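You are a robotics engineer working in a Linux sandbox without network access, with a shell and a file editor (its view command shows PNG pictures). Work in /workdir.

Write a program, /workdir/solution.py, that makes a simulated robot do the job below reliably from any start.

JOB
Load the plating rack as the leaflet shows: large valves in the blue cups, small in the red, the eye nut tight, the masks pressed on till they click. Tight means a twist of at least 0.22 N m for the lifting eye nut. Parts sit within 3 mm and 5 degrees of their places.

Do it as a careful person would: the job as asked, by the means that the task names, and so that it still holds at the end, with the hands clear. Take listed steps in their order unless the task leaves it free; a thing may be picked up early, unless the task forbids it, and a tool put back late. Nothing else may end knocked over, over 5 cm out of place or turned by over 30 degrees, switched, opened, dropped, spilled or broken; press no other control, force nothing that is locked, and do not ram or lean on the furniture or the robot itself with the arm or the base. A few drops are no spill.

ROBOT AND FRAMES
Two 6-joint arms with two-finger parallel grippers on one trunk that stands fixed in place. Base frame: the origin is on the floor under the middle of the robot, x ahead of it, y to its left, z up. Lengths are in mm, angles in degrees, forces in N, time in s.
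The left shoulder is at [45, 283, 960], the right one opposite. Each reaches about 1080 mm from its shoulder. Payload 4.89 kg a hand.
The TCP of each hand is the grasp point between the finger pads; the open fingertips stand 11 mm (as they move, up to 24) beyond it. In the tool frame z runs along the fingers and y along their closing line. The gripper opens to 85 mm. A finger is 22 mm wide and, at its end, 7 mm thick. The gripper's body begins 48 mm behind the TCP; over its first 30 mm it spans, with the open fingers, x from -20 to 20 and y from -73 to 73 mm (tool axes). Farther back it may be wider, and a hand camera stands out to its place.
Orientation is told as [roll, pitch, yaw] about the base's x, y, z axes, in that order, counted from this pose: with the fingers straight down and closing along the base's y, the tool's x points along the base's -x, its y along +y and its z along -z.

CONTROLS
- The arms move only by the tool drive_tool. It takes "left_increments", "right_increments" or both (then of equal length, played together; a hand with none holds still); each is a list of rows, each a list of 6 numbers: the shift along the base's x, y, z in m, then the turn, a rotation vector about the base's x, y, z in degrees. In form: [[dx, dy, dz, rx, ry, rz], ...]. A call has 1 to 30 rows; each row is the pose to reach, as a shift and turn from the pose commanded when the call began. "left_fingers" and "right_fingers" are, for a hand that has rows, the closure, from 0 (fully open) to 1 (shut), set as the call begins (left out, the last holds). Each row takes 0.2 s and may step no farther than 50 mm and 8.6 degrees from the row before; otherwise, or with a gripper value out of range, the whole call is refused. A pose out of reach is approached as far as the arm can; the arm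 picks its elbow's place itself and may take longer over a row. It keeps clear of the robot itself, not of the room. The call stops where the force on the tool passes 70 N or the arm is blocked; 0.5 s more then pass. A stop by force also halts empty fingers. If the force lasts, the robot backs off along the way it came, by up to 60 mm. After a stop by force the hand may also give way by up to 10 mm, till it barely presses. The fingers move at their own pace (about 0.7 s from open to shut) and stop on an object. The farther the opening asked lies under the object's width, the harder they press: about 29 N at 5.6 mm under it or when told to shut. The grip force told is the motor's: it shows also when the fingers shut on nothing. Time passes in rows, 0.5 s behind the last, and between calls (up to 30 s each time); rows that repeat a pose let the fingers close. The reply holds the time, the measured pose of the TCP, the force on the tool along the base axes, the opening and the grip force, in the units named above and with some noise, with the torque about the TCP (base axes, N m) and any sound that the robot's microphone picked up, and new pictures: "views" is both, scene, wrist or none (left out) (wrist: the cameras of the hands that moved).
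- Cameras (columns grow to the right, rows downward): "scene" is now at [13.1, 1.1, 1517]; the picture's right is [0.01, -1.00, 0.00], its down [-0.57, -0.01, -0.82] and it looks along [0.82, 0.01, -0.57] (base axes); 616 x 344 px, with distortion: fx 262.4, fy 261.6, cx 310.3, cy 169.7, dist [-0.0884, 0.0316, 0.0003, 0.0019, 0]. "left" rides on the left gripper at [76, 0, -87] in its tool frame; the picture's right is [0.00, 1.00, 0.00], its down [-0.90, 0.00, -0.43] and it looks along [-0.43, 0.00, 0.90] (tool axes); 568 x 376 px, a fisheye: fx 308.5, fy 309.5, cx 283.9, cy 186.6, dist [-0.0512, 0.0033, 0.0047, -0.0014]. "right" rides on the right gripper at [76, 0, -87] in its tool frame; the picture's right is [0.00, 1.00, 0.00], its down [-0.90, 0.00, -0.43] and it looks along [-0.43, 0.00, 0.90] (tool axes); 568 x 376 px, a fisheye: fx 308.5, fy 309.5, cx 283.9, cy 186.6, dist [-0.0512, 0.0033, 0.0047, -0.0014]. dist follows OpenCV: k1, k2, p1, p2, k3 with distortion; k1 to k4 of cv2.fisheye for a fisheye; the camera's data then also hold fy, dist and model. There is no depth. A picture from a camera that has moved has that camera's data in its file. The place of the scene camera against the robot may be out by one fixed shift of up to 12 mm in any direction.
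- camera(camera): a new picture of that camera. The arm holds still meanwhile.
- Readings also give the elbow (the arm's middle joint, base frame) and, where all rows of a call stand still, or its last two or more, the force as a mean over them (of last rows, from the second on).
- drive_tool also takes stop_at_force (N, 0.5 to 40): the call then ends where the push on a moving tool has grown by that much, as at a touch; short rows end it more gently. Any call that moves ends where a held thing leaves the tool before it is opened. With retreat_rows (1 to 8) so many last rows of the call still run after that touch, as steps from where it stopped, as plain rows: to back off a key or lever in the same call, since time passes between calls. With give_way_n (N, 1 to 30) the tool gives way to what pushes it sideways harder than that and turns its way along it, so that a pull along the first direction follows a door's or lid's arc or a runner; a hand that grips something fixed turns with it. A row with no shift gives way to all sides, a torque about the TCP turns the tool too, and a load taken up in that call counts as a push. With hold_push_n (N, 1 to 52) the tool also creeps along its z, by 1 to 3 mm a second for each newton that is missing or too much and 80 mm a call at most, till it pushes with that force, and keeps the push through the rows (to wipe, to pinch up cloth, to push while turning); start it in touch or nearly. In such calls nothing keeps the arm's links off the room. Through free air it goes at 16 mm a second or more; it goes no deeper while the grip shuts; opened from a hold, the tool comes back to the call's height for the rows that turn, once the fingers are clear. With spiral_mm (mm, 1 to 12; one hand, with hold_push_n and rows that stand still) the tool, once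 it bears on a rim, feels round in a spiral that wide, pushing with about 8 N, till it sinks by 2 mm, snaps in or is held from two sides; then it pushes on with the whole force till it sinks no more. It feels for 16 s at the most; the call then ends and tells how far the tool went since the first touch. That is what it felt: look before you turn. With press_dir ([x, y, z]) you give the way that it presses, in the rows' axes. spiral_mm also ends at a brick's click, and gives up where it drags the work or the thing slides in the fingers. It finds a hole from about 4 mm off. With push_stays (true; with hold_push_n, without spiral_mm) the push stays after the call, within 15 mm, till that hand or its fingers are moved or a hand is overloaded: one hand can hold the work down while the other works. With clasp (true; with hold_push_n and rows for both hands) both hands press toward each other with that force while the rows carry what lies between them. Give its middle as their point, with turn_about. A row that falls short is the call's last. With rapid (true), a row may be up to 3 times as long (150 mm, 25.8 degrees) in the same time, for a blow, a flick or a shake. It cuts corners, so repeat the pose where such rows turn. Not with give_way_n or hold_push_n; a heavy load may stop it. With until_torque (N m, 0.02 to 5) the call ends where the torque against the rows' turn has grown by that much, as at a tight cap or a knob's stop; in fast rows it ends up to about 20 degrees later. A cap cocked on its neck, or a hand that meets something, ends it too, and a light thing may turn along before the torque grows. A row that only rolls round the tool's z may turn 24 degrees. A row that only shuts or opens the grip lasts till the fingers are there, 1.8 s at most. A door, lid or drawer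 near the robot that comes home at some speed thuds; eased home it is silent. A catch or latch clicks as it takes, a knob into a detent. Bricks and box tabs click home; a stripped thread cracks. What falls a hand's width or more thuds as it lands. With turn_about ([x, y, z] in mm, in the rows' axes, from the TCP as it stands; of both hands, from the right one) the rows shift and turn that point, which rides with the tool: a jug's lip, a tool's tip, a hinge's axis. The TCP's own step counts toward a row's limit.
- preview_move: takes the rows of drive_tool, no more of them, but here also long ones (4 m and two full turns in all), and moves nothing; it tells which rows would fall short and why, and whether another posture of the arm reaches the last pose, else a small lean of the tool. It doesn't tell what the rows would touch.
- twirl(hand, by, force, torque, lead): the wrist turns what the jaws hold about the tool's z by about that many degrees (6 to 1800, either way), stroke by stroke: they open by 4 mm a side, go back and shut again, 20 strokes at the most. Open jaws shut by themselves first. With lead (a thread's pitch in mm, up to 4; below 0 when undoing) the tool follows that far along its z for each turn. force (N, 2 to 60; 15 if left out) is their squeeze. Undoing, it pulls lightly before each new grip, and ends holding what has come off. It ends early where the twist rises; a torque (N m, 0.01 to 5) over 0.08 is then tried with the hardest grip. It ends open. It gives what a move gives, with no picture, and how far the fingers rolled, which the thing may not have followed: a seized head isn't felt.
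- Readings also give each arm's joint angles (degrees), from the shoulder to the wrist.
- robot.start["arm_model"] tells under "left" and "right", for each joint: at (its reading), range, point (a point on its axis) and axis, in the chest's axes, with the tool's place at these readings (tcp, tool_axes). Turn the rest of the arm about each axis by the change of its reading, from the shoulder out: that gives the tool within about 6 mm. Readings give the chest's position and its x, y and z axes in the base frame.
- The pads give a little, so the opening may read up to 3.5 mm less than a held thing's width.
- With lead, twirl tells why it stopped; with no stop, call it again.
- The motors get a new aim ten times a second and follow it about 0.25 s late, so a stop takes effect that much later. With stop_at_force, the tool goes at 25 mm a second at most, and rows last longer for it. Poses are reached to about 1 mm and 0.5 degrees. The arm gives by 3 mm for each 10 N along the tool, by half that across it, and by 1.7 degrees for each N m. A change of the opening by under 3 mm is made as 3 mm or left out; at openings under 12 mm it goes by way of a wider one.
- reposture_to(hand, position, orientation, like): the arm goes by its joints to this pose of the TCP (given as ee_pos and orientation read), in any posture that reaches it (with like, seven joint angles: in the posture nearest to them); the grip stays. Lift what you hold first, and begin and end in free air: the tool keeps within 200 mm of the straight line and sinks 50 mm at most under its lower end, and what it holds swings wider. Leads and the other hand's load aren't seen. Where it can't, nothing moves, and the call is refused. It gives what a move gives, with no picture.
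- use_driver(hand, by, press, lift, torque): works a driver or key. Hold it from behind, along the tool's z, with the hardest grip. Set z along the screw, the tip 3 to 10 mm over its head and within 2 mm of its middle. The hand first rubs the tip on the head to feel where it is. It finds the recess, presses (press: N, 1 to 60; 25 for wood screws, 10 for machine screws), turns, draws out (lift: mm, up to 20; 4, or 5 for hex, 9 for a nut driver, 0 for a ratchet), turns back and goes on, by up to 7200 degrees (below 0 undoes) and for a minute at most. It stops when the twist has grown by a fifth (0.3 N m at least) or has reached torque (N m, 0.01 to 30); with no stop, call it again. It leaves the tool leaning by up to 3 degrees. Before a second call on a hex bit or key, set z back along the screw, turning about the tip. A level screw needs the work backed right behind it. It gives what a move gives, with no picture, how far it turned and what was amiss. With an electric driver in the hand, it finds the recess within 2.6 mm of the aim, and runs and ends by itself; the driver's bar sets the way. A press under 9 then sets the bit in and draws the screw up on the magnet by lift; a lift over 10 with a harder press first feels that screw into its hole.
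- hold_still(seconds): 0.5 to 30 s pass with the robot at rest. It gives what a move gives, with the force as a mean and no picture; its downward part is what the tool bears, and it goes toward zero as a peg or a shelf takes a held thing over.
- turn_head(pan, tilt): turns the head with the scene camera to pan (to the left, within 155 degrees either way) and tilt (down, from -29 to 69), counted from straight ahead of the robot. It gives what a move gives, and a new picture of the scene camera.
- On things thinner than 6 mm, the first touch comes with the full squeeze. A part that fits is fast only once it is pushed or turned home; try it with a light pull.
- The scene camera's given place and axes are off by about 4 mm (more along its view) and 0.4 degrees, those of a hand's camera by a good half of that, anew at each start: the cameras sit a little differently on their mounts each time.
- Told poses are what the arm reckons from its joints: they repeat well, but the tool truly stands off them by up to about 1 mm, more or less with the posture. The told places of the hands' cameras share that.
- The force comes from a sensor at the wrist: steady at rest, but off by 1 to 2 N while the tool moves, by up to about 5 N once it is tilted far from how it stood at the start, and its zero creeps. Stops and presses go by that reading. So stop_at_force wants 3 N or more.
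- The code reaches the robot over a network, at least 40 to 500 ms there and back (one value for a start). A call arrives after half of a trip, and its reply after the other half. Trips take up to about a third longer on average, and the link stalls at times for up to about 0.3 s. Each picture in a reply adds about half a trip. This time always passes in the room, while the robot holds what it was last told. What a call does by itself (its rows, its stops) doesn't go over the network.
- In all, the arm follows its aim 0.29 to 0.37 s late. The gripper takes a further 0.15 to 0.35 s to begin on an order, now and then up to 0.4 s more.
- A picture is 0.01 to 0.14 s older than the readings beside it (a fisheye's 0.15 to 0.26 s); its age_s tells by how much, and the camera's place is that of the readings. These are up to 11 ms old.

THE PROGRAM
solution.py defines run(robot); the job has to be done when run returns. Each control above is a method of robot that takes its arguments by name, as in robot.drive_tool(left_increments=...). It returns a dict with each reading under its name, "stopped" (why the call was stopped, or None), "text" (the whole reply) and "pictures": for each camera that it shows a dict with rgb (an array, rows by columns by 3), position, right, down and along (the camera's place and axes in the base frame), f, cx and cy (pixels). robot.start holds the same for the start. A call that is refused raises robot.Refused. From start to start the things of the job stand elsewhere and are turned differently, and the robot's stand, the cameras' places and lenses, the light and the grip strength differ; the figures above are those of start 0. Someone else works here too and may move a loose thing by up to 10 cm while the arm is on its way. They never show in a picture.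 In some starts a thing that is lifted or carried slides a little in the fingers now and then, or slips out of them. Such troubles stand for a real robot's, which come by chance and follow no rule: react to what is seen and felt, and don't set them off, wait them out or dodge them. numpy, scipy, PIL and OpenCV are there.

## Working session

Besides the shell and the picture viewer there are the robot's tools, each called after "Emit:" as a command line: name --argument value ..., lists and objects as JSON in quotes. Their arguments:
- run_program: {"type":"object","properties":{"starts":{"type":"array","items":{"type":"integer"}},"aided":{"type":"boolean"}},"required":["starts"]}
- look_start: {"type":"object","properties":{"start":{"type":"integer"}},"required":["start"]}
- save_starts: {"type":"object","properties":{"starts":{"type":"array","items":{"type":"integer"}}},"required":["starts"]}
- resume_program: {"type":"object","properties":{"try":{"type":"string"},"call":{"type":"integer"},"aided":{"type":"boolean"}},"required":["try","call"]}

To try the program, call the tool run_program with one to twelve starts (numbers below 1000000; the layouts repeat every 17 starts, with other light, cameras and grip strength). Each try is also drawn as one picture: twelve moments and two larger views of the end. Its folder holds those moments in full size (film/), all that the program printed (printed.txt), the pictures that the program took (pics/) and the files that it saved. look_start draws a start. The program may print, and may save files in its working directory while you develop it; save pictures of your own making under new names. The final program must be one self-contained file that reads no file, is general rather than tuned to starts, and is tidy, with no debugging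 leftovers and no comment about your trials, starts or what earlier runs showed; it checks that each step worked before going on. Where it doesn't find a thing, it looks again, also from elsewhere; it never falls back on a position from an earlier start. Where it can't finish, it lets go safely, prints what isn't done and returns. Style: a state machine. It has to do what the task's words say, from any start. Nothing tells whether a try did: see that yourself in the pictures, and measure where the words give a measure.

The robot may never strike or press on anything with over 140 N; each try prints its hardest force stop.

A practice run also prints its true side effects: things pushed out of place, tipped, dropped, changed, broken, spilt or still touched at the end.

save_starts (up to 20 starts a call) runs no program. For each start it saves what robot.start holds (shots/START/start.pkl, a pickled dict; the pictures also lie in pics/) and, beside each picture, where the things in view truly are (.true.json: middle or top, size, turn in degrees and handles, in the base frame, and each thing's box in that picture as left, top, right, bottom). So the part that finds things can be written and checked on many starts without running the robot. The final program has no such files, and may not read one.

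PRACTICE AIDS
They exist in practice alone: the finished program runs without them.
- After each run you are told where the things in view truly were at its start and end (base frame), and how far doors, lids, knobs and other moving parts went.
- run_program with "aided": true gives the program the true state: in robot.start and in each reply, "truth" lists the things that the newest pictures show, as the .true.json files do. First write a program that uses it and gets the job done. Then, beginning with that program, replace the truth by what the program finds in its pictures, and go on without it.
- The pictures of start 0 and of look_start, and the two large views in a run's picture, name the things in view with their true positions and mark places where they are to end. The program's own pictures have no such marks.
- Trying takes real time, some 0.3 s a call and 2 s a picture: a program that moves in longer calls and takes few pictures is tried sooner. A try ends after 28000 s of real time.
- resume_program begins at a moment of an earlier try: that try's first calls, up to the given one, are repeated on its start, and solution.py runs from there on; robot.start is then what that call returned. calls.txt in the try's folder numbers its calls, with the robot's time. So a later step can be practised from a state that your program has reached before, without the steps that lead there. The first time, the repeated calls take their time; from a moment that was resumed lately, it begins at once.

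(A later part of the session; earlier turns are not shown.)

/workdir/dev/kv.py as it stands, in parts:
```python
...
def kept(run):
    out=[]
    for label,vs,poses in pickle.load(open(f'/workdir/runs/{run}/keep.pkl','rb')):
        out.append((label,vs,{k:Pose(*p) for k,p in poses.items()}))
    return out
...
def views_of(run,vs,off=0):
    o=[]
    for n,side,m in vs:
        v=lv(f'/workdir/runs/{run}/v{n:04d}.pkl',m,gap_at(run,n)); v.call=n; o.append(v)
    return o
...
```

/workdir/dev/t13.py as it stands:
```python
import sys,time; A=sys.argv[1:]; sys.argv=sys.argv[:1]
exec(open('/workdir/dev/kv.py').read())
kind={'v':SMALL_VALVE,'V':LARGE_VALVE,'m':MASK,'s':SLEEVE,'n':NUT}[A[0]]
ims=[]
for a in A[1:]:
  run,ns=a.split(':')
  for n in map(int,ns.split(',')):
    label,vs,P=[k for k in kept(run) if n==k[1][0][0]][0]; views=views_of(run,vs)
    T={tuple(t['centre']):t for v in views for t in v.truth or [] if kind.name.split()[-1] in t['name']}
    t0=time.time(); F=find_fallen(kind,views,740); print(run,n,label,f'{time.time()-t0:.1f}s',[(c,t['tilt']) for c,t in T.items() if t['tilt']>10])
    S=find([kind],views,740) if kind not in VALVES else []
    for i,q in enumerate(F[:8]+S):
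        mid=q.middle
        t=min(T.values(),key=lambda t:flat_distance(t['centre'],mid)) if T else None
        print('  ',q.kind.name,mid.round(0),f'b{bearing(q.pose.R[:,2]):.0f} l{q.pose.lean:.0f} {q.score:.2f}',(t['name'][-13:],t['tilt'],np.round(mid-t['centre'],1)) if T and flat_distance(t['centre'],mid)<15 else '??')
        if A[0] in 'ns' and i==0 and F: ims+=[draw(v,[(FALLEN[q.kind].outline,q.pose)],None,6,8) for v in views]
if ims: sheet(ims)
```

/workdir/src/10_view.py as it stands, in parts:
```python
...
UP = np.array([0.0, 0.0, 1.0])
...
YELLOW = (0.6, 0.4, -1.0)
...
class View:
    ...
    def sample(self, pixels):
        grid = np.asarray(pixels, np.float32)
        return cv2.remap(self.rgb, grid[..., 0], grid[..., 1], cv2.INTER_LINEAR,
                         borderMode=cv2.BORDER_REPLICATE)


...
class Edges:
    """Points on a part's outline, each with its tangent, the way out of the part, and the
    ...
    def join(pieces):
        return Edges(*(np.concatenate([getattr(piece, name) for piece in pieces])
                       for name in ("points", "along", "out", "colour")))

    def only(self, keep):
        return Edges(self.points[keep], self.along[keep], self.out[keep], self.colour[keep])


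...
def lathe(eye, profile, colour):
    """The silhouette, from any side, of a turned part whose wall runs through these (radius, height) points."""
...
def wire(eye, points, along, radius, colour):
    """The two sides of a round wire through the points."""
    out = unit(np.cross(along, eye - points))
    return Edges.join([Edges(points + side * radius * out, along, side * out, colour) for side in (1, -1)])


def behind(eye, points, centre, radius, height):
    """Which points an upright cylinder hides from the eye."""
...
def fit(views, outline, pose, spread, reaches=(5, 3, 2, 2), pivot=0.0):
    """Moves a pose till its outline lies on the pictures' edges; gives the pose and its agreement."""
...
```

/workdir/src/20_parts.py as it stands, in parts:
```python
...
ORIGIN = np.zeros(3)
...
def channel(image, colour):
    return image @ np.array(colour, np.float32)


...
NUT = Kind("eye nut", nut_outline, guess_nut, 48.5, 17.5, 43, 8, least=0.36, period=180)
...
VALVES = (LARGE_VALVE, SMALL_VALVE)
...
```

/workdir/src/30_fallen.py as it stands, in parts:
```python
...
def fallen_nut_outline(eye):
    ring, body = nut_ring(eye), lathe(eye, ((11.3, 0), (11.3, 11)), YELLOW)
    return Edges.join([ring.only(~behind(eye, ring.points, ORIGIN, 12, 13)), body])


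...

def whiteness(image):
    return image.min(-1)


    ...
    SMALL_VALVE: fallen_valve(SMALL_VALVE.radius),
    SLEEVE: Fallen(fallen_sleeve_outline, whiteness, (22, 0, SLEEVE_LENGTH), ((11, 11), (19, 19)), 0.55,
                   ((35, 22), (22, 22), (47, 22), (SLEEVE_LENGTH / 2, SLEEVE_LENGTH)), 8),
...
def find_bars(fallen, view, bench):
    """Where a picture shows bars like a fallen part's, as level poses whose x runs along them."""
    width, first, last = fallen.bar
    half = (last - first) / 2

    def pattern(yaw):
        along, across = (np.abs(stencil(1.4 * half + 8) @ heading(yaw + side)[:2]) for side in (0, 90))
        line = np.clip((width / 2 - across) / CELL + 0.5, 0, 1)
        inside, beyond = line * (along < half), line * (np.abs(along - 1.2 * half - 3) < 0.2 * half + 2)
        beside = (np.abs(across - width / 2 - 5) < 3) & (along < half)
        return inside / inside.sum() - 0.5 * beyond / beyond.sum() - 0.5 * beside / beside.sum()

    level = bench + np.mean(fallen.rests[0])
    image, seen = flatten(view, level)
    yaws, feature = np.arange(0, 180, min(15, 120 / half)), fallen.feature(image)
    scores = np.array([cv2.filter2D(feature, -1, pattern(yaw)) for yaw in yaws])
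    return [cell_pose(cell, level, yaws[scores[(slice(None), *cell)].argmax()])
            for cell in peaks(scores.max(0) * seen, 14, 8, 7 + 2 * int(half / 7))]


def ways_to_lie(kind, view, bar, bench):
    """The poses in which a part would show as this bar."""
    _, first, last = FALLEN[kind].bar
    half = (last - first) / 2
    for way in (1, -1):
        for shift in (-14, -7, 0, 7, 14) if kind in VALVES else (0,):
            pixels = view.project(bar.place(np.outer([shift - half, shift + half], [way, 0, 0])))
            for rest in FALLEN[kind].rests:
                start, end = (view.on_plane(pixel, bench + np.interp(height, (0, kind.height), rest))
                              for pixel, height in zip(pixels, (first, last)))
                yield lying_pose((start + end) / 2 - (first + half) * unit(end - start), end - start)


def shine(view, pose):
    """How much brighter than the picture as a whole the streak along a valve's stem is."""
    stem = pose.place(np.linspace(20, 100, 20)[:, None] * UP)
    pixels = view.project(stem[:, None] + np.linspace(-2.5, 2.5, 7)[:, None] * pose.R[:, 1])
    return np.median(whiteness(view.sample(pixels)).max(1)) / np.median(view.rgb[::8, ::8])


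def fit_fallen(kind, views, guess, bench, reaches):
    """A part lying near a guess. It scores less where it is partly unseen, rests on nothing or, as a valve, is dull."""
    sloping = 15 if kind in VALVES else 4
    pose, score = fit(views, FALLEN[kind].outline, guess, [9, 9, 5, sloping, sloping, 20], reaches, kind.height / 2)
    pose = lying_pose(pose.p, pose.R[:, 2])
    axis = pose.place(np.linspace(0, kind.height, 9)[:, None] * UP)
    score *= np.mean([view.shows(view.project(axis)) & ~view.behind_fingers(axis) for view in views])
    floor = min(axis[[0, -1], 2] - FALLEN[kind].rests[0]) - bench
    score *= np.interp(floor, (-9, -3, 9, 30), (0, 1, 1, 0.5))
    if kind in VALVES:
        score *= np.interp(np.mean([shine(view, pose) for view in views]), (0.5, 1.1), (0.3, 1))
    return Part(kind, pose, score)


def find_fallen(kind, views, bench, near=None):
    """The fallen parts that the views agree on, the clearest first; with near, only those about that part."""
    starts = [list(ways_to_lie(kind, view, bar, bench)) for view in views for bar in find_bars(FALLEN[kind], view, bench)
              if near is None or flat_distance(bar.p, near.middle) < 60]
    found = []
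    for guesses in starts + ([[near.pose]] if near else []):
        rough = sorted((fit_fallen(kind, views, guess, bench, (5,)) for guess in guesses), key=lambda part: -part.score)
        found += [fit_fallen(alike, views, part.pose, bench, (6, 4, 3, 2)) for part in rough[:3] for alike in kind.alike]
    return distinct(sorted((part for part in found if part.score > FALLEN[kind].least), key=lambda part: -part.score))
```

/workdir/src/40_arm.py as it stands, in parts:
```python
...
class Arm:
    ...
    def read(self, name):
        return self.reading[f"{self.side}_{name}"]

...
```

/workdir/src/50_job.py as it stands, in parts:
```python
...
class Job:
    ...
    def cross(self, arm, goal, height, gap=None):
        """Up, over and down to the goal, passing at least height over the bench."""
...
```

```bash
cd /workdir && python - <<'E'
s=open('/workdir/src/30_fallen.py').read()
s=s.replace("for shift in (-14, -7, 0, 7, 14) if kind in VALVES else (0,):","for shift in range(-24, 25, 6) if kind in VALVES else (0,):")
s=s.replace("seen, 14, 8, 7","seen, 8, 6, 7")
s=s.replace("(11.3, 11)), YELLOW)","(11.3, 14)), YELLOW)").replace("ORIGIN, 12, 13)), body","ORIGIN, 12, 15)), body")
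s=s.replace("sloping = 15 if kind in VALVES else 4","sloping = 15 if kind in VALVES else 0.7")
s=s.replace('''def whiteness(image):
    return image.min(-1)
''','''def paleness(image):
    return channel(image, (-0.7, 0, 1))
''').replace("fallen_sleeve_outline, whiteness","fallen_sleeve_outline, paleness").replace("whiteness(image)","image.min(-1)").replace("whiteness(view.sample(pixels)).max(1)","view.sample(pixels).min(-1).max(1)")
s=s.replace("fit_fallen(kind, views, guess, bench, (5,))","fit_fallen(kind, views, guess, bench, (5,) if kind in VALVES else (9, 5))")
open('/workdir/src/30_fallen.py','w').write(s)
E
(python dev/t13.py v 018_start9:312,316,321 018_start14:326,330 > /tmp/o1 2>&1 &
python dev/t13.py m 018_start9:147,172 018_start14:147,156 |grep -v ' l0 ' > /tmp/o2 2>&1; python dev/t13.py s 018_start9:147,156,164,172 >> /tmp/o2 2>&1;  python dev/t13.py n 018_start9:147,156,164 018_start14:147 016_start13:284 >> /tmp/o2 2>&1; wait); cat /tmp/o1 /tmp/o2 | cut -c1-110
python - <<'E'
import sys; sys.argv=['x']
exec(open('/workdir/dev/kv.py').read())
from scipy.optimize import minimize
data=[]
for n in (156,164):
    label,vs,P=[k for k in kept('018_start9') if n==k[1][0][0]][0]; views=views_of('018_start9',vs)
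    data.append((views,find_fallen(NUT,views,740)[0].pose))
def mk(x):
    def o(eye):
        angles = np.radians(np.arange(-30, 211, 8)); radial = np.stack([0 * angles, np.cos(angles), np.sin(angles)], 1)
        ring=wire(eye, x[0] * UP + x[1] * radial, np.cross([1, 0, 0], radial), x[2], YELLOW)
        return Edges.join([ring.only(~behind(eye, ring.points, ORIGIN, 12, 15)),lathe(eye,((x[3],0),(x[3],x[4])),YELLOW)])
    return o
f=lambda x:-sum(fit(v,mk(x),p,[9,9,5,9,9,20],(3,2,2),24)[1] for v,p in data)
x0=np.array([31,13.8,3.5,11.3,14]); print(f(x0))
r=minimize(f,x0,method='Nelder-Mead',options={'initial_simplex':np.vstack([x0,x0+np.diag([.7,.4,.3,.3,.7])]),'maxfev':150}); print(r.x,r.fun)
E
```

```text
018_start9 312 fallen survey 10.5s [((714.0, 240.0, 751.0), 98), ((846.0, 197.0, 761.0), 106), ((888.0, 266.0,
   small valve [887. 264. 753.] b26 l95 0.52 ('exhaust valve', 96, array([-0.6, -2.1, -0.3]))
   small valve [849. 193. 758.] b47 l109 0.50 ('exhaust valve', 106, array([ 2.6, -4. , -3.5]))
   small valve [814. 226. 766.] b-84 l81 0.37 ??
   small valve [843. 163. 768.] b81 l76 0.31 ('exhaust valve', 106, array([-4.9, -8.5,  6.7]))
018_start9 316 fallen survey 10.3s [((714.0, 240.0, 751.0), 98), ((846.0, 197.0, 761.0), 106), ((888.0, 266.0,
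   small valve [722. 241. 753.] b-173 l91 0.45 (' intake valve', 98, array([8.4, 1. , 1.7]))
   small valve [745. 243. 762.] b-170 l104 0.42 ??
   small valve [849. 194. 762.] b47 l107 0.39 ('exhaust valve', 106, array([ 3.3, -3.2,  0.9]))
   small valve [822. 233. 756.] b-83 l88 0.38 ??
018_start9 321 fallen close 10.9s [((714.0, 240.0, 751.0), 98), ((846.0, 197.0, 761.0), 106), ((888.0, 266.0, 
   small valve [859. 202. 756.] b-81 l108 0.43 ('exhaust valve', 106, array([12.9,  5. , -4.7]))
   small valve [852. 168. 758.] b79 l93 0.42 ('exhaust valve', 106, array([ 3.6, -2.8, -3.1]))
   small valve [714. 239. 753.] b-172 l104 0.39 (' intake valve', 98, array([ 0.2, -1.3,  1.6]))
   small valve [882. 222. 760.] b-147 l82 0.33 ??
   large valve [815. 232. 767.] b-86 l85 0.32 ??
018_start14 326 fallen survey 9.2s [((728.0, 34.0, 762.0), 81), ((822.0, 87.0, 760.0), 109), ((908.0, 203.0, 7
   large valve [823.  90. 762.] b-90 l113 0.49 (' intake valve', 109, array([0.7, 3.1, 2.3]))
   small valve [896. 236. 764.] b69 l103 0.46 ??
   small valve [887. 214. 772.] b81 l82 0.39 ??
   small valve [ 951. -115.  760.] b92 l81 0.33 ??
   small valve [735.  35. 751.] b-107 l99 0.30 ('exhaust valve', 81, array([  7. ,   1. , -10.5]))
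018_start14 330 fallen survey 9.9s [((728.0, 34.0, 762.0), 81), ((822.0, 87.0, 760.0), 109), ((908.0, 203.0, 7
   small valve [731.  36. 765.] b-116 l78 0.63 ('exhaust valve', 81, array([3.2, 2.3, 3.1]))
   large valve [880. 184. 768.] b-108 l83 0.46 ??
   small valve [784. 136. 761.] b168 l83 0.46 ??
   small valve [905. 206. 752.] b-97 l97 0.44 ('exhaust valve', 96, array([-2.6,  3. ,  4. ]))
   small valve [755. 144. 756.] b-12 l102 0.38 ??
   small valve [875. 155. 768.] b68 l99 0.37 ??
   small valve [745. 211. 773.] b-108 l83 0.37 ??
   small valve [907. 239. 758.] b-84 l105 0.36 ??
018_start9 147 fallen survey 1.8s [((990.0, -309.0, 747.0), 90), ((851.0, -290.0, 754.0), 90)]
   mask [ 852. -289.  754.] b-40 l90 0.82 ('tip mask', 90, array([1.1, 0.8, 0.2]))
   mask [ 877. -301.  747.] b-107 l89 0.78 ??
   mask [ 993. -308.  744.] b108 l90 0.70 ('tip mask', 90, array([ 3.5,  1.4, -3.4]))
018_start9 172 fallen close 1.8s [((990.0, -309.0, 747.0), 90), ((851.0, -290.0, 754.0), 90)]
   mask [ 851. -289.  756.] b-39 l92 0.89 ('tip mask', 90, array([0.2, 0.9, 2.1]))
   mask [ 993. -307.  746.] b106 l91 0.75 ('tip mask', 90, array([ 2.6,  1.7, -1. ]))
   mask [ 876. -301.  749.] b-106 l90 0.74 ??
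018_start14 147 fallen survey 1.9s [((764.0, -85.0, 747.0), 90), ((846.0, -470.0, 747.0), 90), ((806.0, -253.0
   mask [ 859. -275.  756.] b-127 l90 0.87 ??
   mask [ 846. -470.  746.] b23 l89 0.84 ('tip mask', 90, array([ 0.2, -0.2, -1.3]))
   mask [764. -84. 747.] b140 l90 0.81 ('tip mask', 90, array([0.2, 0.9, 0.3]))
   mask [ 806. -252.  748.] b-180 l91 0.79 ('tip mask', 90, array([-0.1,  1.2,  0.8]))
   mask [785. -79. 747.] b-46 l90 0.77 ('tip mask', 90, array([ 0.7,  1. , -0.1]))
018_start14 156 fallen close 1.8s [((764.0, -85.0, 747.0), 90), ((846.0, -470.0, 747.0), 90), ((806.0, -253.0,
   mask [ 860. -276.  754.] b-129 l89 0.87 ??
   mask [765. -84. 746.] b141 l90 0.83 ('tip mask', 90, array([ 0.6,  0.7, -0.5]))
   mask [785. -79. 747.] b-47 l89 0.81 ('tip mask', 90, array([ 0.9,  0.6, -0.1]))
   mask [ 806. -253.  746.] b178 l89 0.75 ('tip mask', 90, array([ 0.4,  0.2, -1.1]))
   mask [ 848. -190.  750.] b148 l88 0.64 ('tip mask', 0, array([ 5.3, -3.4, -9.4]))
018_start9 147 fallen survey 2.5s [((1007.0, -394.0, 751.0), 90)]
   sleeve [ 941. -188.  769.] b0 l0 0.42 ??
018_start9 156 fallen close 2.4s [((1007.0, -394.0, 751.0), 90)]
   sleeve [1006. -393.  753.] b34 l92 0.80 ('spacer sleeve', 90, array([-0.6,  1.4,  1.7]))
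018_start9 164 fallen close 2.5s [((1007.0, -394.0, 751.0), 90)]
018_start9 172 fallen close 2.5s [((1007.0, -394.0, 751.0), 90)]
018_start9 147 fallen survey 3.1s []
   eye nut [ 954. -411.  749.] b-52 l103 0.74 ??
018_start9 156 fallen close 2.6s []
   eye nut [ 952. -410.  751.] b-53 l104 0.62 ??
018_start9 164 fallen close 2.6s []
   eye nut [ 952. -410.  750.] b-53 l104 0.59 ??
018_start14 147 fallen survey 2.7s []
   eye nut [1062. -212.  749.] b54 l105 0.74 ??
016_start13 284 survey 2.5s []
   eye nut [ 938. -340.  751.] b-4 l103 0.73 ??
-1.2970097029512937
[30.81 13.71  3.38 11.61 13.58] -1.3957451754569392
```

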